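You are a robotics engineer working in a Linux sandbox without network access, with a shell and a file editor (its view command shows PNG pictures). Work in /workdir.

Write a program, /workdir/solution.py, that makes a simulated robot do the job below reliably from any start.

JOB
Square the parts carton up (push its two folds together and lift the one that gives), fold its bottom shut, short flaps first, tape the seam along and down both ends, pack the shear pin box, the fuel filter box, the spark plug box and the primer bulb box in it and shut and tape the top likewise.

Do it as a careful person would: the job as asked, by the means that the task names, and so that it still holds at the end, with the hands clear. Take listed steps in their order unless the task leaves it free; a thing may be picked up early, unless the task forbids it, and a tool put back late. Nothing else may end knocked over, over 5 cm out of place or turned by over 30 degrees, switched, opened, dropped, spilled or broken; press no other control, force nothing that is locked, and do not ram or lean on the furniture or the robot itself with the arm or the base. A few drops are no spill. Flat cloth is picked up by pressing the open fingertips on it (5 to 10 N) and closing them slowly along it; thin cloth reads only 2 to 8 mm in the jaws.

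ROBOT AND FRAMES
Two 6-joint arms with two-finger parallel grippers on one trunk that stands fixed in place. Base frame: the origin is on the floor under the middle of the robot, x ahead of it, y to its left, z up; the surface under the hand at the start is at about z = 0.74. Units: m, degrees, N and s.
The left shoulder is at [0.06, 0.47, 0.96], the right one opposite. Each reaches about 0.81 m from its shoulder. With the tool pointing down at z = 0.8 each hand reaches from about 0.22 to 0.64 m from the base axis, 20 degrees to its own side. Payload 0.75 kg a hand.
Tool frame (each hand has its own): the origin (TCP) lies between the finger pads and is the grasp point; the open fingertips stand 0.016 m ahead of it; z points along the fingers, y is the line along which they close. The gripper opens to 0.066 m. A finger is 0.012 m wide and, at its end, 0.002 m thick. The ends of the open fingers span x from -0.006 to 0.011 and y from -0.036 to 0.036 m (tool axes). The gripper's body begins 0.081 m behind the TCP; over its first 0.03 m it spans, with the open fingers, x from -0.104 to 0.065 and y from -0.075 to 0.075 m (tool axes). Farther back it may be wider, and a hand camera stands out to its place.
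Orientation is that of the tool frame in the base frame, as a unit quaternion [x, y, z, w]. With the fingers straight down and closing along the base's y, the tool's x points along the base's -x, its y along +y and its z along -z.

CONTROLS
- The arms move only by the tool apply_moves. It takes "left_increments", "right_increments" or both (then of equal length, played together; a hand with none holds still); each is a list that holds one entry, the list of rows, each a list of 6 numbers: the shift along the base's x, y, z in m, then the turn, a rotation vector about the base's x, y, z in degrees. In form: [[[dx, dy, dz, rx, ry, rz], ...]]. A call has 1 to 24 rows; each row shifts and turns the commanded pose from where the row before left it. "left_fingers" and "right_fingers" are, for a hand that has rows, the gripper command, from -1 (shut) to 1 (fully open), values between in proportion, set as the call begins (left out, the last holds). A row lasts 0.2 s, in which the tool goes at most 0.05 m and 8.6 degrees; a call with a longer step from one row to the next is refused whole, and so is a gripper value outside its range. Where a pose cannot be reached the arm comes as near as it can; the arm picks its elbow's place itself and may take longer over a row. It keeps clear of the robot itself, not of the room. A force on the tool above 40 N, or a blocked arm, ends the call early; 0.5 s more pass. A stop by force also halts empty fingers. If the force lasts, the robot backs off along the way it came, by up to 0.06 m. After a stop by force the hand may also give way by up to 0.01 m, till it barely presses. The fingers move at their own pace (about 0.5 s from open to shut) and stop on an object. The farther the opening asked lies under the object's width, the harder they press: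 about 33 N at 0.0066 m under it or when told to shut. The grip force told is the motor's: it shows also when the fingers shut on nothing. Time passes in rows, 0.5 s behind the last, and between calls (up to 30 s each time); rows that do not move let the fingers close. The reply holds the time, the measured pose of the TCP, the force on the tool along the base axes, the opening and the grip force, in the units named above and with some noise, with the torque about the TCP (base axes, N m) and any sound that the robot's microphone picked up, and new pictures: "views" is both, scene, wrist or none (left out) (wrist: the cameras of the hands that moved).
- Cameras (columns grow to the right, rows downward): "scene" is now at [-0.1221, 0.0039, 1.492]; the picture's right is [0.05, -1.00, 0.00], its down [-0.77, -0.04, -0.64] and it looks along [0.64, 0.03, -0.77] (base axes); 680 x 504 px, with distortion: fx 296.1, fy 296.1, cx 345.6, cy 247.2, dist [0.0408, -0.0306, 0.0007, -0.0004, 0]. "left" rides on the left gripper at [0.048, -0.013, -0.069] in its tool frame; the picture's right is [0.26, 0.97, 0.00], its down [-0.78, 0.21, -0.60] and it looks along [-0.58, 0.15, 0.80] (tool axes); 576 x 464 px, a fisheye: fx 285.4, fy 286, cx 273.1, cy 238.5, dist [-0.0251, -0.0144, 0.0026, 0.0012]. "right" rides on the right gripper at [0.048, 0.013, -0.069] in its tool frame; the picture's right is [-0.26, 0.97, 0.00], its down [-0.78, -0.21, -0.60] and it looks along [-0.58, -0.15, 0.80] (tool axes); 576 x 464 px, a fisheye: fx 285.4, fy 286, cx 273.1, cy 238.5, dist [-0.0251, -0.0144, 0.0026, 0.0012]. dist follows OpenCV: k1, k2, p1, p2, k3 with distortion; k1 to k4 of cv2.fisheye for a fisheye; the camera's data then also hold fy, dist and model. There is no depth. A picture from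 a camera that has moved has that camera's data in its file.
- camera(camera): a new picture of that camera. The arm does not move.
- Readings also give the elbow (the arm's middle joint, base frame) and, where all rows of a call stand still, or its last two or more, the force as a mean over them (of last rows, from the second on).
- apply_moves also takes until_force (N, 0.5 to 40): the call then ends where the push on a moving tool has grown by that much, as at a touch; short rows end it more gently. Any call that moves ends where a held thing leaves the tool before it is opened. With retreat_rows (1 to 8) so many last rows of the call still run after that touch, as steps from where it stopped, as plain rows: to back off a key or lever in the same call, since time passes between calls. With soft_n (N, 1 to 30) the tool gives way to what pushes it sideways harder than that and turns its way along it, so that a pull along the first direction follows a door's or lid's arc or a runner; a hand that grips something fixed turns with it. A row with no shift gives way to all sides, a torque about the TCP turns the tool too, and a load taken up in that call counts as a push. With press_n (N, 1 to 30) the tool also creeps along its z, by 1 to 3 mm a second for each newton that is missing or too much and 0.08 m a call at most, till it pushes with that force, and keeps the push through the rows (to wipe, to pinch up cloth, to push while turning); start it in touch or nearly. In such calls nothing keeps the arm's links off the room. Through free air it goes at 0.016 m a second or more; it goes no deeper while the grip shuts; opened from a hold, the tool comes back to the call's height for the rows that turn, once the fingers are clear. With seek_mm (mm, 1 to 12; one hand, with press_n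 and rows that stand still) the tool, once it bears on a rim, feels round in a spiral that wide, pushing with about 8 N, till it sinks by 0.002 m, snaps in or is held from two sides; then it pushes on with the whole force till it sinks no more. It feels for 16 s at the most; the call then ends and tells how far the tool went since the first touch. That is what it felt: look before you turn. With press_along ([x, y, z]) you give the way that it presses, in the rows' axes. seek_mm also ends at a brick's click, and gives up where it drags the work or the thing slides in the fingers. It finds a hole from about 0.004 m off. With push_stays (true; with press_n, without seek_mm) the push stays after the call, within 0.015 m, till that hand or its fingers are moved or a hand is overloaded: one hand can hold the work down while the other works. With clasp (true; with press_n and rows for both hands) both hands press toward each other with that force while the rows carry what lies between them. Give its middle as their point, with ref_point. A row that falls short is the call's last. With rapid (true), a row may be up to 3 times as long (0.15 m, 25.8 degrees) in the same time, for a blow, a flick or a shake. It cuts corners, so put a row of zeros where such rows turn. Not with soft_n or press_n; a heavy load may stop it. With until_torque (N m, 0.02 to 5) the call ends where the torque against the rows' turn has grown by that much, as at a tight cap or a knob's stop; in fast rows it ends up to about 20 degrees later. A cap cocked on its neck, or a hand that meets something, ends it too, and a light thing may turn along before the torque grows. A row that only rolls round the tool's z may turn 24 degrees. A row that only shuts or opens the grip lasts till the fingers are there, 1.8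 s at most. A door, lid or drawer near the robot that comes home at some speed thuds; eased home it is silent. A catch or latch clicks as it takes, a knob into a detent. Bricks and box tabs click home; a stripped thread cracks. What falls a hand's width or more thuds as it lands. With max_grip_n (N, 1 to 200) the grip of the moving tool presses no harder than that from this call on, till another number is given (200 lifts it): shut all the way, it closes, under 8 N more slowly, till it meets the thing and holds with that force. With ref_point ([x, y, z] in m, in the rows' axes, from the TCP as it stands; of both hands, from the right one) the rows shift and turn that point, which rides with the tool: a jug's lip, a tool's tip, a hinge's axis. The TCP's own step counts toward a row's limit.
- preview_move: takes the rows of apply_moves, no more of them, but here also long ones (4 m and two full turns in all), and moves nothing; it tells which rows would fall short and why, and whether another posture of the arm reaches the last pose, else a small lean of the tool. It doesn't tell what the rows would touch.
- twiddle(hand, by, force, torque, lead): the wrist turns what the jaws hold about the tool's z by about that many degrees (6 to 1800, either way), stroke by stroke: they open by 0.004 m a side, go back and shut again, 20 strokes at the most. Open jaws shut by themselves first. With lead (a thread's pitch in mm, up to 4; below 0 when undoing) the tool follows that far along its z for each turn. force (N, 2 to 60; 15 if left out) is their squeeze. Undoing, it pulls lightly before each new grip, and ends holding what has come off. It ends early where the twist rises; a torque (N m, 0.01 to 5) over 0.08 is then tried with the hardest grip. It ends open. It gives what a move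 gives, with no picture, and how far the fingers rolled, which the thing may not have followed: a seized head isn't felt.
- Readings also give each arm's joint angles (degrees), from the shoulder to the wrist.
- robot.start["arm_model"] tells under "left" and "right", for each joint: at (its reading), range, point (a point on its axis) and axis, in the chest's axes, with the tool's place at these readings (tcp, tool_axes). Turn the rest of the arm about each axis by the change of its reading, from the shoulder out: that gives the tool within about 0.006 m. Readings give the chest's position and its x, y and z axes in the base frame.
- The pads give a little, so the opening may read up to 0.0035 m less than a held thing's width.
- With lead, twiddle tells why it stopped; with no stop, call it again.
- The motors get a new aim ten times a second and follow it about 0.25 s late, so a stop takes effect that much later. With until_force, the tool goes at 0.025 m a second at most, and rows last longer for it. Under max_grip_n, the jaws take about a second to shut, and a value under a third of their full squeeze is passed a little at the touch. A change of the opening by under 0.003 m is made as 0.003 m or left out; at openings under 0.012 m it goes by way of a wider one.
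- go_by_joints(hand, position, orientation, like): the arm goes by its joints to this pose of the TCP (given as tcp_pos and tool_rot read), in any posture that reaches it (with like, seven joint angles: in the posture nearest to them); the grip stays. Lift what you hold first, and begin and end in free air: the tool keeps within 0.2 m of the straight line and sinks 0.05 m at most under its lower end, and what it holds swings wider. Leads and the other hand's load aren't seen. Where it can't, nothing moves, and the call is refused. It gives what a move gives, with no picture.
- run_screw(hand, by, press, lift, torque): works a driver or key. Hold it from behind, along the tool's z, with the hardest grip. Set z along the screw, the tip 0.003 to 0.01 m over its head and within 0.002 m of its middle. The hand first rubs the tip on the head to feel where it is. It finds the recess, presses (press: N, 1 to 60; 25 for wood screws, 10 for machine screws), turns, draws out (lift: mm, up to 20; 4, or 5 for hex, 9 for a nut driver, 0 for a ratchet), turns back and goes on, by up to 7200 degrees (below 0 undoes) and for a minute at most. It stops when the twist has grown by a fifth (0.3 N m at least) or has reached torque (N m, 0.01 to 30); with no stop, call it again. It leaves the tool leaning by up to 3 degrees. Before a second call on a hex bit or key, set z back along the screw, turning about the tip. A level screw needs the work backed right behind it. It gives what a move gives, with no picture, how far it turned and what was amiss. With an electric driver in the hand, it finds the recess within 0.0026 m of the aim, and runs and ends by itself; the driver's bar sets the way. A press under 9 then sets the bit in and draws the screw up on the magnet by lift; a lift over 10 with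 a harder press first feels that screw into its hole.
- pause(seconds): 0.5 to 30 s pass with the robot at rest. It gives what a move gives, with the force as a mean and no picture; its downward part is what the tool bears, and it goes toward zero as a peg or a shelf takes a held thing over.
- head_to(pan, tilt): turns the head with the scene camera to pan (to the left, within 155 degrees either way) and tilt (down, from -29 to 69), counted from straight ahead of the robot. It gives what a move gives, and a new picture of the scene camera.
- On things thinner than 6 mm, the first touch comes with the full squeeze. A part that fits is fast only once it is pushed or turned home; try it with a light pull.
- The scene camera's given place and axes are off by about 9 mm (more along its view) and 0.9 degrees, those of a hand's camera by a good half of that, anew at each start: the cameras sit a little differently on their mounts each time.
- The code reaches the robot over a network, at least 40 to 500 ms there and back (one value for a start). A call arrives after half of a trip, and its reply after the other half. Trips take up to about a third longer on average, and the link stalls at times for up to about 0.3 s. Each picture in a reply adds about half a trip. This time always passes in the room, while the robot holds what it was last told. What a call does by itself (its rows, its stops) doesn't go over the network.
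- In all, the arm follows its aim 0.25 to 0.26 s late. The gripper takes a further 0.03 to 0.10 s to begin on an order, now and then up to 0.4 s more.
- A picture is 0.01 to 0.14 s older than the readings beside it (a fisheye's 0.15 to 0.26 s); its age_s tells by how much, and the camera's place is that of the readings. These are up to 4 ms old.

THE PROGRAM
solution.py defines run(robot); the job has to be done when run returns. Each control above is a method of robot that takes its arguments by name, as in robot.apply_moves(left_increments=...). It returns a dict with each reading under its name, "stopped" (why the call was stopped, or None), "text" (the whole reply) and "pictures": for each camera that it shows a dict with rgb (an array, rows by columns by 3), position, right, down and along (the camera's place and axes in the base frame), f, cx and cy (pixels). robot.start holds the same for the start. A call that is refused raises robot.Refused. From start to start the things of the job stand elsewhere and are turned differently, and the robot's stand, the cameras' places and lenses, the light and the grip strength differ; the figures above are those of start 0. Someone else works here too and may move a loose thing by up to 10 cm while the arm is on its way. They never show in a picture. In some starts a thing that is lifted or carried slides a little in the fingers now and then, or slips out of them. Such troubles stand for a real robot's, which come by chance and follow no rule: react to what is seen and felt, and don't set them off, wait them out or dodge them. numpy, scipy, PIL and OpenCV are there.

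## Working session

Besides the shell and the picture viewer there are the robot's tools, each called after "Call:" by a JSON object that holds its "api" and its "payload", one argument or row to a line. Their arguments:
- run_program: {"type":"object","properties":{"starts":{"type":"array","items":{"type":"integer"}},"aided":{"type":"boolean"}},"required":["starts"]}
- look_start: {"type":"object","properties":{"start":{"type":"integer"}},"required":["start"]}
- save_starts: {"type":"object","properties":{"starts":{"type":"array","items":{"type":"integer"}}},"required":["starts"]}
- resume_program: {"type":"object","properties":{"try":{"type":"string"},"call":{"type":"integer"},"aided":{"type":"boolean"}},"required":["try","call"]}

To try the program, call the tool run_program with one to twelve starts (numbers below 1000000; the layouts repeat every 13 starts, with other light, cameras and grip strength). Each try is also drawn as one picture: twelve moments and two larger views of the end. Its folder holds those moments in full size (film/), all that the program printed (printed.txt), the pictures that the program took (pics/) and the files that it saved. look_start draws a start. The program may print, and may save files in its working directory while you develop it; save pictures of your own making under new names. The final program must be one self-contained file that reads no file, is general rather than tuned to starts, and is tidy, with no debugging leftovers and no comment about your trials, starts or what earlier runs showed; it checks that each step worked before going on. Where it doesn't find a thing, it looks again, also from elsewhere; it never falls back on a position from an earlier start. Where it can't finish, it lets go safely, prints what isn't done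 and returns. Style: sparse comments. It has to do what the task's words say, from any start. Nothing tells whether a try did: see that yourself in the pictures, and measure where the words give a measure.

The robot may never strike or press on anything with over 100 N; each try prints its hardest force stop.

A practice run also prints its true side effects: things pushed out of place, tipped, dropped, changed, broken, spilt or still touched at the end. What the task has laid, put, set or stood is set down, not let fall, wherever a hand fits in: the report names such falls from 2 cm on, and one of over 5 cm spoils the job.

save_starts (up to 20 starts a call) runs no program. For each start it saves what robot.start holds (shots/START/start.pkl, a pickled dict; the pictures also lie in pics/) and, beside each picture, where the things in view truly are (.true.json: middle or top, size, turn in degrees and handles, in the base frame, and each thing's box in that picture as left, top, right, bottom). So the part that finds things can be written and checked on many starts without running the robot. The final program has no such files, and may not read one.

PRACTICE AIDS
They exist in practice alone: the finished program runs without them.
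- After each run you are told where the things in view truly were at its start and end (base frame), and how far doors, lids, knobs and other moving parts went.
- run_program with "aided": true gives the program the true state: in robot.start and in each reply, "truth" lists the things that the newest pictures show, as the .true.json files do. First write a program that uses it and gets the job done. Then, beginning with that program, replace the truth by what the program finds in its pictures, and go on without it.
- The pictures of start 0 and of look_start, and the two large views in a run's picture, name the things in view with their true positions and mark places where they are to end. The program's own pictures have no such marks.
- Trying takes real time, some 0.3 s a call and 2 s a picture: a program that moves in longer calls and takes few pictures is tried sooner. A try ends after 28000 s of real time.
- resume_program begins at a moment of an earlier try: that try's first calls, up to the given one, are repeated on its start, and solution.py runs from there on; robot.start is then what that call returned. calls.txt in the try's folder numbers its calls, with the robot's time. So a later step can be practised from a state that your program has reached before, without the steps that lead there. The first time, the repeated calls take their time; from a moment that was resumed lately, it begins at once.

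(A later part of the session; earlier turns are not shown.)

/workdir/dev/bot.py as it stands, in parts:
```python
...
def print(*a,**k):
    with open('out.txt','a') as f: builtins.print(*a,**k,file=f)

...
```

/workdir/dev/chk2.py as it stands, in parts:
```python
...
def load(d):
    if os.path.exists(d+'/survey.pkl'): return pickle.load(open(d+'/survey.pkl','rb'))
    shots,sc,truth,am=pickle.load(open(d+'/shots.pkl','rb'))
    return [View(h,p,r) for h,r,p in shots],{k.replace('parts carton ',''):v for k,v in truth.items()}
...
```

View /workdir/tmp/m.png

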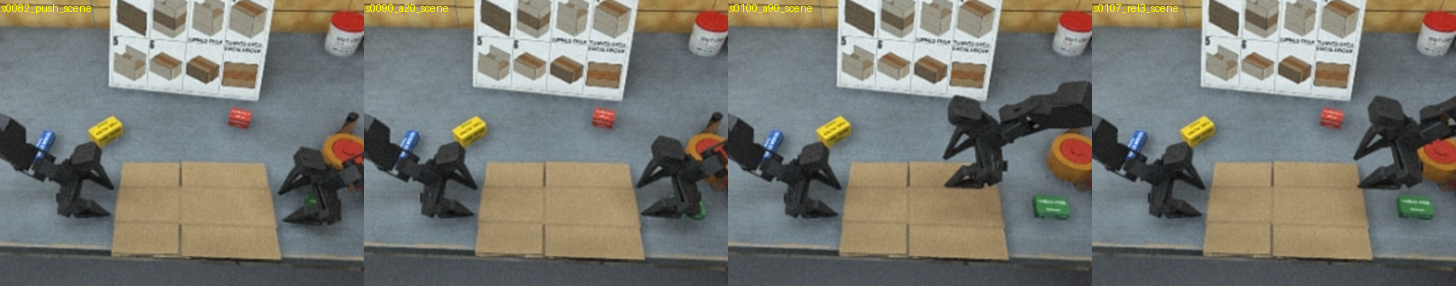

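```bash
cd /workdir && ls && cat dev/core.py
```

```text
dev
last.sh
mos.py
pics
runs
shots
solution.py
start0
tmp
import cv2
import numpy as np
from scipy.optimize import least_squares
from scipy.spatial.transform import Rotation

# ---------------------------------------------------------------- geometry

X, Y, Z = np.eye(3)
HANDS = ('left', 'right')
SIDE = {'left': 1, 'right': -1}


class Failed(Exception):
    pass


def vec(*v):
    return np.array(v, float)


def norm(v):
    return np.linalg.norm(v, axis=-1)


def unit(v):
    v = np.asarray(v, float)
    return v / norm(v)[..., None]


def skew(v):
    return np.cross(np.eye(3), np.asarray(v)[..., None, :])


def rot(axis, deg):
    k, a = skew(axis), np.radians(deg)
    return np.eye(3) + np.sin(a) * k + (1 - np.cos(a)) * k @ k


def turn(v):
    return Rotation.from_rotvec(np.radians(v)).as_matrix()


def turn_of(R):
    return np.degrees(Rotation.from_matrix(R).as_rotvec())


def wrap(a, period=360):
    return (a + period / 2) % period - period / 2


def heading(v):
    return np.degrees(np.arctan2(v[1], v[0]))


def cosd(a):
    return np.cos(np.radians(a))


def sind(a):
    return np.sin(np.radians(a))


def frame(z, x):
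    z = unit(z)
    x = unit(x - z * (x @ z))
    return np.column_stack([x, np.cross(z, x), z])


DOWN = frame(-Z, -X)


def aim(head, tilt=0, roll=0):
    """Tool tilted from straight down toward a heading, then rolled about its own axis."""
    return rot(Z, head) @ rot(Y, -tilt) @ DOWN @ rot(Z, roll)


# ---------------------------------------------------------------- arm model

UPPER, BEND, FORE, HAND = np.hypot(.3, .06), np.degrees(np.arctan2(.06, .3)), .3, .1997
LEVEL = frame(X, -Z)
LIMITS = np.array([[-175, 175], [-104, 70], [2, 178], [-175, 175], [-105, 126], [-175, 175.]])


def shoulder(hand):
    return vec(.06, .47 * SIDE[hand], .96)


def chain(hand, q):
    """Tool pose, and the axis and a point of every joint."""
    s, top = SIDE[hand], shoulder(hand)
    waist = rot(Z, -s * q[0])
    elbow = top + waist @ rot(Y, q[1] + BEND)[:, 2] * UPPER
    fore = waist @ rot(Y, q[1] + q[2] - 90)
    wrist = elbow + fore[:, 0] * FORE
    rolled = fore @ rot(X, -s * q[3])
    R = rolled @ rot(Y, q[4]) @ rot(X, -s * q[5]) @ LEVEL
    axes = np.array([-s * Z, waist[:, 1], waist[:, 1], -s * fore[:, 0], rolled[:, 1], -s * R[:, 2]])
    return wrist + R[:, 2] * HAND, R, axes, np.array([top, top, elbow, wrist, wrist, wrist])


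def forward(hand, q):
    return chain(hand, q)[:2]


def inverse(hand, p, R, near=None):
    """Joint angles nearest to `near` (wrist bent down without it), or None beyond the arm's length."""
    s, w = SIDE[hand], p - R[:, 2] * HAND - shoulder(hand)
    d = norm(w)
    if not .05 < d < UPPER + FORE - 1e-4:
        return None
    q1 = -s * heading(w)
    q2 = np.degrees(np.arctan2(np.hypot(w[0], w[1]), w[2])
                    - np.arccos((UPPER ** 2 + d * d - FORE ** 2) / (2 * UPPER * d))) - BEND
    q3 = 180 - np.degrees(np.arccos((UPPER ** 2 + FORE ** 2 - d * d) / (2 * UPPER * FORE))) + BEND
    M = (rot(Z, -s * q1) @ rot(Y, q2 + q3 - 90)).T @ R @ LEVEL.T
    q = vec(q1, q2, q3, -s * np.degrees(np.arctan2(M[1, 0], -M[2, 0])),
            np.degrees(np.arccos(np.clip(M[0, 0], -1, 1))), -s * np.degrees(np.arctan2(M[0, 1], M[0, 2])))
    if near is None:
        return q
    both = [near + wrap(a - near) for a in (q, q * (1, 1, 1, 1, -1, 1) + (0, 0, 0, 180, 0, 180))]
    return min(both, key=lambda a: norm(a - near))


def margin(q):
    return -99 if q is None else min((q - LIMITS[:, 0]).min(), (LIMITS[:, 1] - q).min())


def weight_torques(hand, q):
    p, R, axes, at = chain(hand, q)
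    top, elbow, wrist = at[1:4]
    masses = [(.8, top + .7 * (elbow - top), 1), (.35, elbow + .4 * (wrist - elbow), 2),
              (.4, elbow + .8 * (wrist - elbow), 3), (.25, wrist + .04 * R[:, 2], 4),
              (.55, wrist + R @ vec(-.01, 0, .1), 5)]
    return sum((axes * np.cross(c - at, -9.81 * m * Z)).sum(1) * (np.arange(6) <= last) for m, c, last in masses)


def trail(hand, q, way):
    """How far the soft joints rest from their command, given the way each last moved."""
    load = weight_torques(hand, q)
    sag = vec(0, .11, -.41, 0, .1, 0) + vec(0, .19, .133, .94, .5, 0) * load
    return sag - way * (vec(.17, .55, .3, .2, .2, .25) + vec(0, .078, 0, 0, 0, 0) * np.abs(load))


STIFFNESS = np.degrees(vec(2.75, 4.6, 4.0, 1.25, 1.4, .4))


class Arm:
    def __init__(self, hand):
        self.hand = hand
        self.offset = np.zeros(6)
        self.mount = np.zeros(6)
        self.bias = np.zeros(6)
        self.way = np.zeros(6)
        self.q = self.sent = None

    def command(self, q, way):
        return forward(self.hand, q - self.offset - trail(self.hand, q, way) + self.bias)


def reading(reply, hand):
    return (np.array(reply[hand + '_tcp_pos']), Rotation.from_quat(reply[hand + '_tool_rot']).as_matrix(),
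            np.delete(reply[hand + '_joint angles'], 2))


def corrected(hand, p, R, q, offset):
    (p0, R0), (p1, R1) = forward(hand, q), forward(hand, q + offset)
    return p + p1 - p0, R1 @ R0.T @ R


class View:
    """A hand camera's picture with its calibrated place."""

    def __init__(self, hand, picture, reply):
        self.hand, self.rgb = hand, picture['rgb']
        self.f, self.c = vec(picture['f'], picture.get('fy', picture['f'])), vec(picture['cx'], picture['cy'])
        self.dist = np.array(picture['dist'], float)
        self.read = reading(reply, hand)
        self.width = reply[hand + '_gripper_width']
        axes = np.column_stack([picture[k] for k in ('right', 'down', 'along')])
        p, R, _ = self.read
        self.seat = R.T @ (picture['position'] - p), R.T @ Rotation.from_matrix(axes).as_matrix()
        self.place(np.zeros(6), np.zeros(6))

    def place(self, offset, mount):
        p, R = self.tool = corrected(self.hand, *self.read, offset)
        self.p = p + R @ (self.seat[0] + mount[:3])
        self.R = R @ turn(mount[3:]) @ self.seat[1]
        return self

    def bend(self, t):
        return 1 + np.polyval(np.r_[self.dist[::-1], 0], t * t)

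    def project(self, points):
        c = (points - self.p) @ self.R
        r = norm(c[..., :2]) + 1e-12
        t = np.minimum(np.arctan2(r, c[..., 2]), 1.5)
        return c[..., :2] * (t * self.bend(t) / r)[..., None] * self.f + self.c

    def bearing(self, pixels):
        m = (pixels - self.c) / self.f
        r = t = norm(m) + 1e-12
        for _ in range(6):
            t = r / self.bend(t)
        return np.concatenate([m * (np.sin(t) / r)[..., None], np.cos(t)[..., None]], -1)

    def on_level(self, pixels, z):
        ray = self.bearing(pixels) @ self.R.T
        return self.p + ray * ((z - self.p[2]) / ray[..., 2])[..., None]


class Robot:
    """Moves the hands through true poses, making up for joint offsets, sag and friction."""

    def __init__(self, robot):
        self.api, self.reply = robot, robot.start
        self.arm = {h: Arm(h) for h in HANDS}
        for h in HANDS:
            self.resync(h)

    def call(self, name, **args):
        self.reply = getattr(self.api, name)(**args)
        return self.reply

    def joints(self, hand):
        return reading(self.reply, hand)[2] + self.arm[hand].offset

    def pose(self, hand):
        return corrected(hand, *reading(self.reply, hand), self.arm[hand].offset)

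    def goal(self, hand):
        return forward(hand, self.arm[hand].q)

    def width(self, hand):
        return self.reply[hand + '_gripper_width']

    def resync(self, hand):
        arm = self.arm[hand]
        arm.q, arm.way, arm.bias = self.joints(hand), np.zeros(6), np.zeros(6)
        arm.sent = arm.command(arm.q, 0)

    def anchor(self, hand, q):
        """Go by joints, which also makes the controller's aim known exactly."""
        arm = self.arm[hand]
        arm.q, arm.way, arm.bias = q, np.zeros(6), np.zeros(6)
        p, R = arm.sent = arm.command(q, 0)
        self.call('go_by_joints', hand=hand, position=p.tolist(),
                  orientation=Rotation.from_matrix(R).as_quat().tolist(), like=np.insert(q, 2, 0).tolist())

    def play(self, tracks, fingers=None, hold=2, **extra):
        """Run joint tracks of equal length together; False if the robot stopped short."""
        aims = {}
        for h, track in tracks.items():
            arm, aims[h] = self.arm[h], []
            for q in track:
                arm.way = np.clip(arm.way + (q - arm.q) / .15, -1, 1)
                arm.q = q
                aims[h].append(arm.command(q, arm.way))
            aims[h] += aims[h][-1:] * (hold - 1) + [arm.command(arm.q, 0)] * (hold > 0)
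        rows = {h: [] for h in tracks}
        for step in zip(*aims.values()):
            moves = {}
            for h, (p, R) in zip(aims, step):
                arm = self.arm[h]
                moves[h] = np.r_[p - arm.sent[0], turn_of(R @ arm.sent[1].T)]
                arm.sent = p, R
            n = 1 + int(max(max(norm(m[:3]) / .049, norm(m[3:]) / 8.5) for m in moves.values()))
            for h in rows:
                rows[h] += [(moves[h] / n).tolist()] * n
        grips = {h + '_fingers': float(v) for h, v in (fingers or {}).items()}
        for i in range(0, len(rows[h]), 24):
            self.call('apply_moves', **{h + '_increments': [r[i:i + 24]] for h, r in rows.items()}, **grips, **extra)
            if self.reply['stopped']:
                for h in tracks:
                    self.resync(h)
                return False
        return True

    def trace(self, paths, step=.02, spin=6, start=None):
        """Joint tracks along straight lines through the poses of each hand."""
        q = start or {h: self.arm[h].q for h in paths}
        q, tracks = dict(q), {h: [] for h in paths}
        for poses in zip(*paths.values()):
            legs = {}
            for h, (p, R) in zip(paths, poses):
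                p0, R0 = forward(h, q[h])
                legs[h] = p0, R0, p - p0, turn_of(R @ R0.T)
            n = 1 + int(max(max(norm(d) / step, norm(w) / spin) for _, _, d, w in legs.values()) - 1e-6)
            for h, (p0, R0, d, w) in legs.items():
                for t in np.arange(1, n + 1) / n:
                    q[h] = inverse(h, p0 + t * d, turn(t * w) @ R0, q[h])
                    if margin(q[h]) < 0:
                        raise Failed(f'the {h} hand does not reach {np.round(p0 + t * d, 3)}')
                    tracks[h].append(q[h])
        return tracks

    def follow(self, paths, step=.02, spin=6, **extra):
        return self.play(self.trace(paths, step, spin), **extra)

    def move(self, hand, p=None, R=None, grip=None, **extra):
        p0, R0 = self.goal(hand)
        pose = p0 if p is None else p, R0 if R is None else R
        return self.follow({hand: [pose]}, fingers=None if grip is None else {hand: grip}, **extra)

    def shift(self, hand, by, **extra):
        return self.move(hand, self.goal(hand)[0] + by, **extra)

    def swing(self, targets, **extra):
        """Straight in joint space."""
        n = 1 + int(max((np.abs(q - self.arm[h].q) / vec(4, 4, 5, 7, 7, 8)).max() for h, q in targets.items()))
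        return self.play({h: np.linspace(self.arm[h].q, q, n + 1)[1:] for h, q in targets.items()}, **extra)

    def settle(self, *hands, within=.001):
        """Trim the command till hands that hang free are where they should be."""
        for _ in range(3):
            off = [h for h in hands if norm(self.pose(h)[0] - self.goal(h)[0]) > within]
            if not off:
                return
            for h in off:
                arm = self.arm[h]
                miss = inverse(h, *self.goal(h), arm.q) - inverse(h, *self.pose(h), arm.q)
                arm.way = np.clip(miss / .1, -1, 1)
                arm.bias = np.clip(arm.bias + .6 * miss, -3, 3)
            self.play({h: [self.arm[h].q] for h in off}, hold=3)

    def look(self, *hands):
        reply = self.call('pause', seconds=.5)
        return [View(h, self.api.camera(camera=h)['pictures'][h], reply).place(self.arm[h].offset, self.arm[h].mount)
                for h in hands]


# ---------------------------------------------------------------- calibration

SURVEY = [(.27, .45, 1.08, -10, -10, 0), (.26, .40, 1.08, 80, 55, 130), (.35, .16, 1.04, 80, 60, 100),
          (.40, .35, 1.12, 40, 55, -150), (.38, .15, 1.06, -30, -20, 20), (.30, .20, 1.12, 40, -10, 30),
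          (.25, .29, 1.12, -10, 65, -150), (.32, .17, 1.03, -30, 60, 140), (.40, .17, 1.05, -20, -20, -110),
          (.40, .32, 1.06, 35, -20, 0)]


def survey_joints(hand, x, y, z, head, tilt, roll):
    s = SIDE[hand]
    return inverse(hand, vec(x, s * y, z), aim(-s * head, tilt, -s * roll))


def survey(bot):
    views = []
    for k, stop in enumerate(SURVEY):
        targets = {h: survey_joints(h, *stop) for h in HANDS}
        if k == 0:
            for h in HANDS:
                p, R = bot.goal(h)
                bot.move(h, vec(p[0], p[1], 1.08), grip=1, step=.04, hold=0)
                bot.anchor(h, targets[h])
        else:
            bot.swing(targets)
        views += bot.look(*HANDS)
    return views


def clear_pixels(views):
    """Where pictures taken with open fingers show the room, not the fingers or the lens rim."""
    bright = np.array([cv2.GaussianBlur(v.rgb.max(2), (0, 0), 1) for v in views])
    level = np.median(bright, 0)
    return level > .5 * np.percentile(level, 80)


def feature_tracks(views, features, tolerance):
    parent = {}

    def root(a):
        while parent.setdefault(a, a) != a:
            parent[a] = a = parent[parent[a]]
        return a

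    for i, (rays, marks) in enumerate(features):
        for j, (rays2, marks2) in enumerate(features[:i]):
            alike = marks @ marks2.T
            best = alike.argmax(1)
            gap = 1 - np.partition(alike, -2, 1)[:, -2:]
            a = np.flatnonzero((alike.argmax(0)[best] == np.arange(len(best))) & (gap[:, 1] < .58 * gap[:, 0]))
            n = np.cross(unit(views[j].p - views[i].p), rays[a] @ views[i].R.T)
            a = a[np.abs((n * (rays2[best[a]] @ views[j].R.T)).sum(1)) < tolerance * np.maximum(norm(n), .2)]
            if tolerance > .02 and len(a) > 10:
                flat = [r[:, :2] / r[:, 2:] for r in (rays[a], rays2[best[a]])]
                keep = cv2.findEssentialMat(*flat, np.eye(3), cv2.RANSAC, .999, .005)[1]
                a = a[keep[:, 0] > 0] if keep is not None else a[:0]
            if len(a) > 8:
                for k in a:
                    first = root((i, k))
                    parent[first] = root((j, best[k]))
    groups = {}
    for a in list(parent):
        groups.setdefault(root(a), []).append(a)
    groups = [g for g in groups.values() if len(g) > 2 and len({i for i, _ in g}) == len(g)]
    seen = [(i, n, features[i][0][k]) for n, g in enumerate(groups) for i, k in g]
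    if len(groups) < 60:
        raise Failed('the cameras show too little to calibrate the arms')
    return [np.array(column) for column in zip(*seen)]


def adjust(views, state, cam, point, rays):
    """Bundle adjustment of joint offsets, camera mounts and a small slack of every view."""
    n, m = len(views), point.max() + 1
    sigma = np.r_[([3] * 6 + [.005] * 3 + [.5] * 3) * 2, ([.0005] * 3 + [.07] * 3) * n]

    def total(index, size, values):
        out = np.zeros((size,) + values.shape[1:])
        np.add.at(out, index, values)
        return out

    points = None
    for k in range(16):
        chain_rule = np.zeros((n, 6, len(state)))
        for i, v in enumerate(views):
            a, own = 12 * HANDS.index(v.hand), slice(24 + 6 * i, 30 + 6 * i)
            v.place(state[a:a + 6], state[a + 6:a + 12] + state[own])
            _, R, axes, at = chain(v.hand, v.read[2] + state[a:a + 6])
            chain_rule[i, :, a:a + 6] = np.radians(np.c_[np.cross(axes, v.p - at), axes].T)
            chain_rule[i, :, a + 6:a + 12] = chain_rule[i, :, own] = np.kron(np.diag([1, np.radians(1)]), R)
        eyes = np.array([v.p for v in views])[cam]
        r = np.einsum('nij,nj->ni', np.array([v.R for v in views])[cam], rays)
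        if points is None:
            across = np.eye(3) - r[:, :, None] * r[:, None]
            points = np.linalg.solve(total(point, m, across) + 1e-9 * np.eye(3),
                                     total(point, m, across @ eyes[..., None]))[..., 0]
        far = norm(points[point] - eyes)
        u = (points[point] - eyes) / far[:, None]
        miss = (u - r)[..., None]
        w = ((far > .1) / (1 + (norm(u - r) / max(.002, .04 * .65 ** k)) ** 2) / .002 ** 2)[:, None, None]
        by_point = (np.eye(3) - u[:, :, None] * u[:, None]) / far[:, None, None]
        by_cam = np.concatenate([-by_point, skew(r)], 2)
        wp, wc = w * by_point.transpose(0, 2, 1), w * by_cam.transpose(0, 2, 1)
        spread = np.linalg.inv(total(point, m, wp @ by_point) + 30 * np.eye(3))
        pull = total(point, m, wp @ miss)[..., 0]
        link = np.zeros((n, 6, m, 3))
        link[cam, :, point] = wc @ by_point
        eased = np.einsum('nimj,mjk->nimk', link, spread).reshape(6 * n, -1)
        link, J = link.reshape(6 * n, -1), chain_rule.reshape(6 * n, -1)
        H = -eased @ link.T
        for i, block in enumerate(total(cam, n, wc @ by_cam)):
            H[6 * i:6 * i + 6, 6 * i:6 * i + 6] += block
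        g = total(cam, n, wc @ miss).ravel() - eased @ pull.ravel()
        step = -np.linalg.solve(J.T @ H @ J + np.diag(sigma ** -2), J.T @ g + state / sigma ** 2)
        points = points - np.einsum('mij,mj->mi', spread, pull + (link.T @ J @ step).reshape(m, 3))
        state = state + step
    good = norm(u - r) < .004
    return state, points[np.bincount(point, good) > 2], good.mean()


def calibrate(views):
    """Joint offsets and camera mounts of both arms, and the points seen in the room."""
    sift = cv2.SIFT_create(1500, contrastThreshold=.02, enable_precise_upscale=True)
    clear = {h: clear_pixels([v for v in views if v.hand == h]) for h in HANDS}
    features = []
    for v in views:
        mask = cv2.erode(clear[v.hand].astype(np.uint8), np.ones((9, 9)))
        spots, marks = sift.detectAndCompute(cv2.cvtColor(v.rgb, cv2.COLOR_RGB2GRAY), mask)
        small = np.array([s.size < 12 for s in spots])
        features.append((v.bearing(np.array([s.pt for s in spots])[small]),
                         np.sqrt(marks / marks.sum(1, keepdims=True))[small]))
    state = np.zeros(24 + 6 * len(views))
    for tolerance in (.2, .007):
        state, points, share = adjust(views, state, *feature_tracks(views, features, tolerance))
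    if share < .6:
        raise Failed('the pictures do not agree on the calibration of the arms')
    return state[:24].reshape(2, 2, 6), points
```

```bash
cd /workdir && cat dev/dbg.py && cat dev/e4.py && cat dev/e3.py && cat dev/chk2.py && cat mos.py last.sh && ls runs
```

```text
import builtins,pickle,json,os,time
from core import *
import core
np.set_printoptions(precision=4, suppress=True, linewidth=170)
def log(*a):
    with open('out.txt','a') as f: builtins.print(*a,file=f)
class Spy:
    def __init__(s,robot):
        s.robot=robot; s.start=robot.start; s.n=0; s.truth={}; s.fresh={}; s.note(robot.start)
    def note(s,r):
        if r.get('truth'):
            s.fresh={t['name'].replace('parts carton','').strip() or 'carton':t for t in r['truth']}; s.truth.update(s.fresh)
    def __getattr__(s,name):
        def f(**k):
            r=getattr(s.robot,name)(**k); s.n+=1; s.note(r)
            ex=[l for l in r['text'].split('\n') if not l.startswith(('t:','left_','right_','chest','head','left joints','right joints','pictures','stops so far'))]
            if name!='camera' and (r['stopped'] or ex): log(f'  !! call {s.n}',r['stopped'],' | '.join(ex))
            return r
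        return f
def show(b,tag='',hands=HANDS):
    o=f"[{b.api.n}] {tag} t={b.reply['t']}"
    for h in hands:
        p,R=b.pose(h); c,Rc=b.goal(h)
        o+=f"\n   {h[0]} p={p.round(3)} e={((p-c)*1e3).round(1)} er={turn_of(R@Rc.T).round(1)} F={np.round(b.reply[h+'_force']).astype(int)} w={b.width(h)} q={b.joints(h).round().astype(int)}"
    log(o)
def snap(b,tag='',cams=('scene',)):
    from PIL import Image
    T={}
    for c in cams:
        r=b.api.camera(camera=c); T.update(b.api.fresh)
        Image.fromarray(r['pictures'][c]['rgb']).save(f's{b.api.n:04d}_{tag}_{c}.png')
    short=lambda n:''.join(w[0] for w in n.split())
    log(f'   [{b.api.n}] {tag}',' '.join(f"{short(n)}={t['now']:.0f}" for n,t in sorted(T.items()) if 'now' in t and round(t['now'])!=0),*[f"| {n} {t.get('centre',t.get('top'))} y{t.get('yaw')} t{t.get('tilt','')}" for n,t in T.items() if n in SHOWN])
    return T
def checkpoint(b,name,state=None):
    b.call('pause',seconds=.5)
    pickle.dump((b.arm,b.api.n,b.api.truth,state),open(f'ck_{name}.pkl','wb')); log(f'CHECKPOINT {name} call {b.api.n}')
def restore(robot,run,name):
    import glob
    b=Robot(Spy(robot)); b.arm,b.api.n,b.api.truth,state=pickle.load(open(glob.glob(f'/workdir/runs/{run}*/ck_{name}.pkl')[0],'rb'))
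    return b,state
def jgo(b,h,p,R,**k):
    q=inverse(h,p,R); assert margin(q)>0,(h,p,q); b.swing({h:q},**k)
def brief(b,tag,hands=HANDS):
    log(f"[{b.api.n}] {tag} "+' | '.join(f"{h[0]} {(b.pose(h)[0]*1e3).round().astype(int)} e{((b.pose(h)[0]-b.goal(h)[0])*1e3).round().astype(int)} F{np.round(b.reply[h+'_force']).astype(int)} w{b.width(h)*1e3:.0f}" for h in hands))
SHOWN=['inside']
from dbg import *
OFF=vec(.0055,-.005,0)
def jgo(b,h,p,R,**k):
    q=inverse(h,p,R); assert margin(q)>0,(h,p,q); b.swing({h:q},**k)
def carry(b,h,name,to):
    t=b.api.truth[name]; c=np.array(t['centre'])+OFF; hd=-SIDE[h]*30; hd=hd+wrap(t['yaw']-hd,180)
    R=aim(hd); jgo(b,h,c+Z*.1,R,fingers={h:1}); b.move(h,c+Z*.04); b.settle(h); b.move(h,vec(c[0],c[1],.762)); brief(b,'at',[h])
    b.move(h,grip=-1,max_grip_n=12,hold=14); brief(b,'grip',[h]); b.shift(h,Z*.06)
    b.move(h,vec(*to,.82)); b.move(h,vec(*to,.763)); b.move(h,grip=1,hold=3,max_grip_n=200); b.shift(h,Z*.12)
def run(robot):
    b,_=restore(robot,'009','cal')
    carry(b,'right','shear pin box',(.53,-.27)); carry(b,'left','spark plug box',(.5,.32))
    checkpoint(b,'clear')
    c=vec(.3525,-.046,.74); RL,RR=aim(-90,45),aim(90,40)
    tcp=lambda tip,R: tip-R@vec(-.006,0,.016)
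    l=c+Y*.169+Z*.009; r=c-Y*.169+Z*.0085
    b.swing({'left':inverse('left',tcp(l,RL)+vec(0,.02,.08),RL),'right':inverse('right',tcp(r,RR)+vec(0,-.02,.08),RR)})
    b.follow({'left':[(tcp(l,RL)+vec(0,.012,.008),RL)],'right':[(tcp(r,RR)+vec(0,-.012,.008),RR)]}); b.settle(*HANDS); brief(b,'above')
    b.follow({'left':[(tcp(l,RL)+vec(0,.012,.001),RL)],'right':[(tcp(r,RR)+vec(0,-.012,.001),RR)]},step=.005); brief(b,'down'); snap(b,'down',('scene','left','right'))
    b.follow({'left':[(tcp(l,RL)+vec(0,-.005,.001),RL)],'right':[(tcp(r,RR)+vec(0,.005,.001),RR)]},step=.005); brief(b,'push'); snap(b,'push',('scene','left','right'))
    for a in (6,12,20,30,45,60,75,90):
        p=r+Y*(.14*(1-cosd(a))+.005)+Z*(.14*(sind(a)-sind(2))-.001)
        b.move('right',tcp(p,RR),step=.005); brief(b,f'a{a}'); snap(b,f'a{a}')
    checkpoint(b,'sq')
    b.shift('right',vec(0,-.03,0),step=.005); snap(b,'rel1'); b.shift('right',vec(0,-.06,0),step=.005); snap(b,'rel2'); b.call('pause',seconds=10); snap(b,'rel3')
from dbg import *
def run(robot):
    b=Robot(Spy(robot)); views=survey(b); show(b,'surveyed')
    pickle.dump((views,b.api.truth),open('survey.pkl','wb'))
    t=time.process_time(); cal,pts=calibrate(views); log(cal.round(3),time.process_time()-t)
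    for h,(o,m) in zip(HANDS,cal):
        a=b.arm[h]; a.offset,a.mount=o,m; a.q=a.q+o
    show(b); checkpoint(b,'cal')
import sys
from dbg import *
def load(d):
    if os.path.exists(d+'/survey.pkl'): return pickle.load(open(d+'/survey.pkl','rb'))
    shots,sc,truth,am=pickle.load(open(d+'/shots.pkl','rb'))
    return [View(h,p,r) for h,r,p in shots],{k.replace('parts carton ',''):v for k,v in truth.items()}
def mosaic(views,z,xs,ys):
    P=np.stack(np.broadcast_arrays(xs[:,None],ys[None,:],z),-1); S=[]
    M={h:cv2.erode(clear_pixels([w for w in views if w.hand==h]).astype(np.uint8),np.ones((7,7))) for h in HANDS}
    for v in views:
        u=v.project(P).astype(np.float32)
        im=cv2.remap(v.rgb,u,None,cv2.INTER_LINEAR).astype(np.float32); im[cv2.remap(M[v.hand],u,None,cv2.INTER_NEAREST)==0]=np.nan; S.append(im)
    return np.array(S)
if __name__=='__main__':
  import warnings; warnings.simplefilter('ignore')
  for d in sys.argv[1:]:
    views,T=load(d); cal,pts=calibrate(views); print(d,cal[:,0].round(2).tolist(),(cal[:,1]*vec(1e3,1e3,1e3,1,1,1)).round(1).tolist())
    on=(abs(pts[:,0]-.347)<.11)&(abs(pts[:,1]+.11)<.09); print('  carton z',np.median(pts[on,2]),on.sum())
    on=(abs(pts[:,0]-.55)<.15)&(abs(pts[:,1])<.5)&(pts[:,2]<.745)&(pts[:,2]>.72); print('  table z',np.percentile(pts[on,2],[25,50,75]),on.sum())
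    xs=np.arange(.2,.5,.001); ys=np.arange(-.24,.16,.001)
    o=np.nanmedian(mosaic(views,.752,xs,ys),0); m=((o[...,0]-o[...,2])>35).astype(np.uint8); m=cv2.morphologyEx(m,cv2.MORPH_OPEN,np.ones((25,25)))
    (a,b),sz,an=cv2.minAreaRect(cv2.findNonZero(m)); print('  ',xs[0]+b*.001,ys[0]+a*.001,sz,an)
import sys
from PIL import Image, ImageDraw
# usage: mos.py ncols scale file[:l,t,r,b] ...
import os; os.path.exists('/workdir/tmp/m.png') and os.remove('/workdir/tmp/m.png')
nc=int(sys.argv[1]); sc=float(sys.argv[2]); ims=[]
for a in sys.argv[3:]:
    f,*c=a.split(':'); f=sorted(__import__('glob').glob(f))[-1]; m=Image.open(f).convert('RGB')
    if c: m=m.crop(tuple(map(int,c[0].split(','))))
    m=m.resize((int(m.width*sc),int(m.height*sc)),Image.LANCZOS)
    ImageDraw.Draw(m).text((2,2),f.split('/')[-1][:-4],fill=(255,255,0))
    ims.append(m)
w=max(m.width for m in ims);h=max(m.height for m in ims)
W=Image.new('RGB',(w*nc,h*((len(ims)+nc-1)//nc)))
for i,m in enumerate(ims): W.paste(m,(w*(i%nc),h*(i//nc)))
W.save('/workdir/tmp/m.png'); print(W.size)
#!/bin/bash
ls -d /workdir/runs/*/ | tail -1
002_start1
004_start0
005_start0
006_start0
006_start13
007_start0
008_start0
009_start0
010_start0
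011_start0
012_start0
```

View /workdir/start0/pics/000_scene.png

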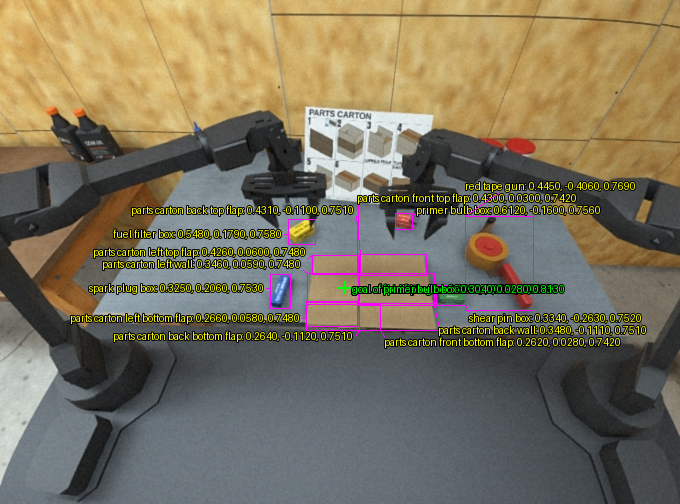

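```bash
cd /workdir && cat runs/012_start0/out.txt; ls runs/012_start0 runs/012_start0/*/ | head -80; cat shots/0/pics/000_scene.true.json | python3 -c "
import json,sys
for t in json.load(sys.stdin): print(t)" | cut -c1-330
```

```text
[52] at r [ 340 -269  764] e[ 0 -1  2] F[ 1 -1  0] w66
[53] grip r [ 339 -269  761] e[ 0 -1 -1] F[-1  0 -2] w12
[64] at l [330 201 763] e[-1  0  1] F[-2  2  0] w66
[65] grip l [330 202 761] e[-1  1 -1] F[-2  0 -2] w25
CHECKPOINT clear call 71
[76] above l [353 151 764] e[0 0 0] F[ 2  0 -2] w66 | r [ 352 -242  765] e[0 0 0] F[ 0  0 -2] w66
[77] down l [353 151 762] e[1 1 5] F[-4  5  7] w66 | r [ 353 -241  760] e[1 0 2] F[-5 -5  6] w66
   [80] down bw=178 lw=2 rw=2 | inside [0.304, 0.028, 0.813] y-89.0 t
  !! call 81 stopped in row 5 (right hand): the force on the tool passed its limit at 46 N (the readings are from after the stop); the commanded pose is now the measured one stopped in row 5 (right hand): the force on the tool passed its limit at 46 N (the readings are from after the stop); the commanded pose is now the measured one
[81] push l [360 146 762] e[0 0 1] F[ 4 -2  0] w66 | r [ 356 -239  760] e[-1  0  0] F[0 2 0] w66
   [84] push bw=178 lw=2 rw=2 | inside [0.304, 0.028, 0.813] y-89.0 t
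[85] a6 l [360 146 762] e[0 0 1] F[ 2 -1  0] w66 | r [ 351 -225  764] e[-2 -1 -2] F[ 2  1 -2] w66
   [86] a6 bw=178 lw=2 rw=2 | inside [0.304, 0.029, 0.813] y-90.0 t
[87] a12 l [359 146 762] e[-1  0  1] F[ 2 -3  0] w66 | r [ 350 -223  778] e[-2 -1 -2] F[ 1  2 -1] w66
   [88] a12 bw=178 lw=2 rw=2 | inside [0.304, 0.029, 0.813] y-90.0 t
[89] a20 l [359 146 762] e[-1  0  1] F[ 2 -2  0] w66 | r [ 349 -217  796] e[-4 -1 -3] F[ 3  1 -2] w66
   [90] a20 bw=178 lw=2 rw=2 | inside [0.304, 0.029, 0.813] y-90.0 t
[91] a30 l [359 146 762] e[-1  0  1] F[ 2 -2  1] w66 | r [ 350 -208  817] e[-2 -2 -4] F[ 1 -1 -2] w66
   [92] a30 bw=178 lw=2 rw=2 | inside [0.304, 0.029, 0.813] y-90.0 t
[93] a45 l [359 146 762] e[-1  1  1] F[ 1 -1 -1] w66 | r [ 349 -187  847] e[-3 -3 -3] F[-2 -1 -2] w66
   [94] a45 bw=178 lw=2 rw=2 | inside [0.304, 0.029, 0.813] y-90.0 t
[95] a60 l [359 146 762] e[-1  1  1] F[ 0 -1  1] w66 | r [ 350 -157  870] e[-3 -2 -3] F[ 2  1 -1] w66
   [96] a60 bw=178 lw=2 rw=2 | inside [0.304, 0.029, 0.813] y-90.0 t
[97] a75 l [359 146 762] e[-1  1  1] F[1 0 0] w66 | r [ 350 -123  883] e[-3 -2 -3] F[ 2  0 -1] w66
   [98] a75 bw=178 lw=2 rw=2 | inside [0.304, 0.029, 0.813] y-90.0 t
[99] a90 l [359 146 762] e[-1  1  1] F[ 1 -1  0] w66 | r [350 -86 887] e[-2 -1 -4] F[-2  1 -1] w66
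   [100] a90 bw=178 lw=2 rw=2 | inside [0.304, 0.029, 0.813] y-90.0 t
CHECKPOINT sq call 101
   [103] rel1 bw=178 lw=2 rw=2 | inside [0.304, 0.029, 0.813] y-90.0 t
   [105] rel2 bw=178 lw=2 rw=2 | inside [0.304, 0.029, 0.813] y-90.0 t
   [107] rel3 bw=178 lw=2 rw=2 | inside [0.304, 0.029, 0.813] y-90.0 t
runs/012_start0:
calls.txt
ck_clear.pkl
ck_sq.pkl
film
film.png
out.txt
pics
printed.txt
s0078_down_scene.png
s0079_down_left.png
s0080_down_right.png
s0082_push_scene.png
s0083_push_left.png
s0084_push_right.png
s0086_a6_scene.png
s0088_a12_scene.png
s0090_a20_scene.png
s0092_a30_scene.png
s0094_a45_scene.png
s0096_a60_scene.png
s0098_a75_scene.png
s0100_a90_scene.png
s0103_rel1_scene.png
s0105_rel2_scene.png
s0107_rel3_scene.png
solution.py

runs/012_start0/film/:
00_62s.png
01_74s.png
02_94s.png
03_107s.png
04_122s.png
05_130s.png
06_137s.png
07_142s.png
08_148s.png
09_154s.png
10_172s.png
11_173s.png

runs/012_start0/pics/:
100_scene.json
100_scene.png
101_left.json
101_left.png
102_right.json
102_right.png
104_scene.json
104_scene.png
105_left.json
105_left.png
106_right.json
106_right.png
108_scene.json
108_scene.png
110_scene.json
110_scene.png
112_scene.json
112_scene.png
114_scene.json
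114_scene.png
116_scene.json
116_scene.png
118_scene.json
118_scene.png
120_scene.json
120_scene.png
122_scene.json
122_scene.png
125_scene.json
125_scene.png
127_scene.json
127_scene.png
130_scene.json
130_scene.png
time_s
things
```

```bash
cd /workdir && python3 -c "
import json
for t in json.load(open('shots/0/pics/000_scene.true.json'))['things']: print({k:v for k,v in t.items() if k!='box'})" | cut -c1-300; python3 mos.py 2 1.2 runs/012_start0/s0079_down_left.png runs/012_start0/s0080_down_right.png runs/012_start0/s0078_down_scene.png:150,120,550,400 runs/012_start0/film/01_74s.png
```

```text
{'name': 'shear pin box', 'centre': [0.334, -0.263, 0.752], 'size': [0.066, 0.044, 0.024], 'yaw': -90.0, 'tilt': 0, 'foot_top_z': [0.74, 0.764]}
{'name': 'parts carton inside', 'top': [0.304, 0.028, 0.813], 'size': [0.188, 0.128], 'yaw': -89.0}
{'name': 'fuel filter box', 'centre': [0.548, 0.179, 0.758], 'size': [0.075, 0.04, 0.036], 'yaw': 134.0, 'tilt': 0, 'foot_top_z': [0.74, 0.776]}
{'name': 'spark plug box', 'centre': [0.325, 0.206, 0.753], 'size': [0.09, 0.026, 0.026], 'yaw': 172.0, 'tilt': 0, 'foot_top_z': [0.74, 0.766]}
{'name': 'primer bulb box', 'centre': [0.612, -0.16, 0.756], 'size': [0.052, 0.036, 0.032], 'yaw': -104.0, 'tilt': 0, 'foot_top_z': [0.74, 0.772]}
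{'name': 'parts carton back wall', 'centre': [0.348, -0.111, 0.751], 'moves': 'turns', 'axis': [-1.0, -0.01, 0.0], 'pivot': [0.349, -0.211, 0.749], 'now': 178.0, 'shut_open': [90.0, 0.0]}
{'name': 'parts carton back bottom flap', 'centre': [0.264, -0.112, 0.751], 'handles': [[0.237, -0.145, 0.751]], 'moves': 'turns', 'axis': [0.01, -1.0, 0.0], 'pivot': [0.299, -0.112, 0.751], 'now': 0.0, 'shut_open': [90.0, 0.0]}
{'name': 'parts carton back top flap', 'centre': [0.431, -0.11, 0.751], 'handles': [[0.459, -0.11, 0.751]], 'moves': 'turns', 'axis': [-0.01, 1.0, 0.0], 'pivot': [0.396, -0.111, 0.751], 'now': 0.0, 'shut_open': [90.0, 0.0]}
{'name': 'parts carton left wall', 'centre': [0.346, 0.059, 0.748], 'moves': 'turns', 'axis': [-1.0, -0.01, 0.0], 'pivot': [0.347, -0.011, 0.749], 'now': 2.0, 'shut_open': [90.0, 0.0]}
{'name': 'parts carton left bottom flap', 'centre': [0.266, 0.058, 0.748], 'handles': [[0.239, 0.035, 0.749]], 'moves': 'turns', 'axis': [0.01, -1.0, 0.03], 'pivot': [0.302, 0.058, 0.748], 'now': 0.0, 'shut_open': [90.0, 0.0]}
{'name': 'parts carton front bottom flap', 'centre': [0.262, 0.028, 0.742], 'handles': [[0.235, 0.06, 0.742]], 'moves': 'turns', 'axis': [-0.01, 1.0, 0.0], 'pivot': [0.298, 0.028, 0.742], 'now': 0.0, 'shut_open': [90.0, 0.0]}
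{'name': 'parts carton front top flap', 'centre': [0.43, 0.03, 0.742], 'handles': [[0.457, 0.03, 0.742]], 'moves': 'turns', 'axis': [0.01, -1.0, 0.0], 'pivot': [0.394, 0.029, 0.742], 'now': 0.0, 'shut_open': [90.0, 0.0]}
{'name': 'parts carton left top flap', 'centre': [0.426, 0.06, 0.748], 'handles': [[0.453, 0.06, 0.748]], 'moves': 'turns', 'axis': [-0.01, 1.0, -0.03], 'pivot': [0.39, 0.059, 0.748], 'now': 0.0, 'shut_open': [90.0, 0.0]}
{'name': 'red tape gun', 'centre': [0.445, -0.406, 0.769], 'size': [0.307, 0.125, 0.058], 'yaw': 10.0, 'tilt': 0, 'foot_top_z': [0.74, 0.798], 'handles': [[0.356, -0.44, 0.769]]}
(1536, 1112)
```

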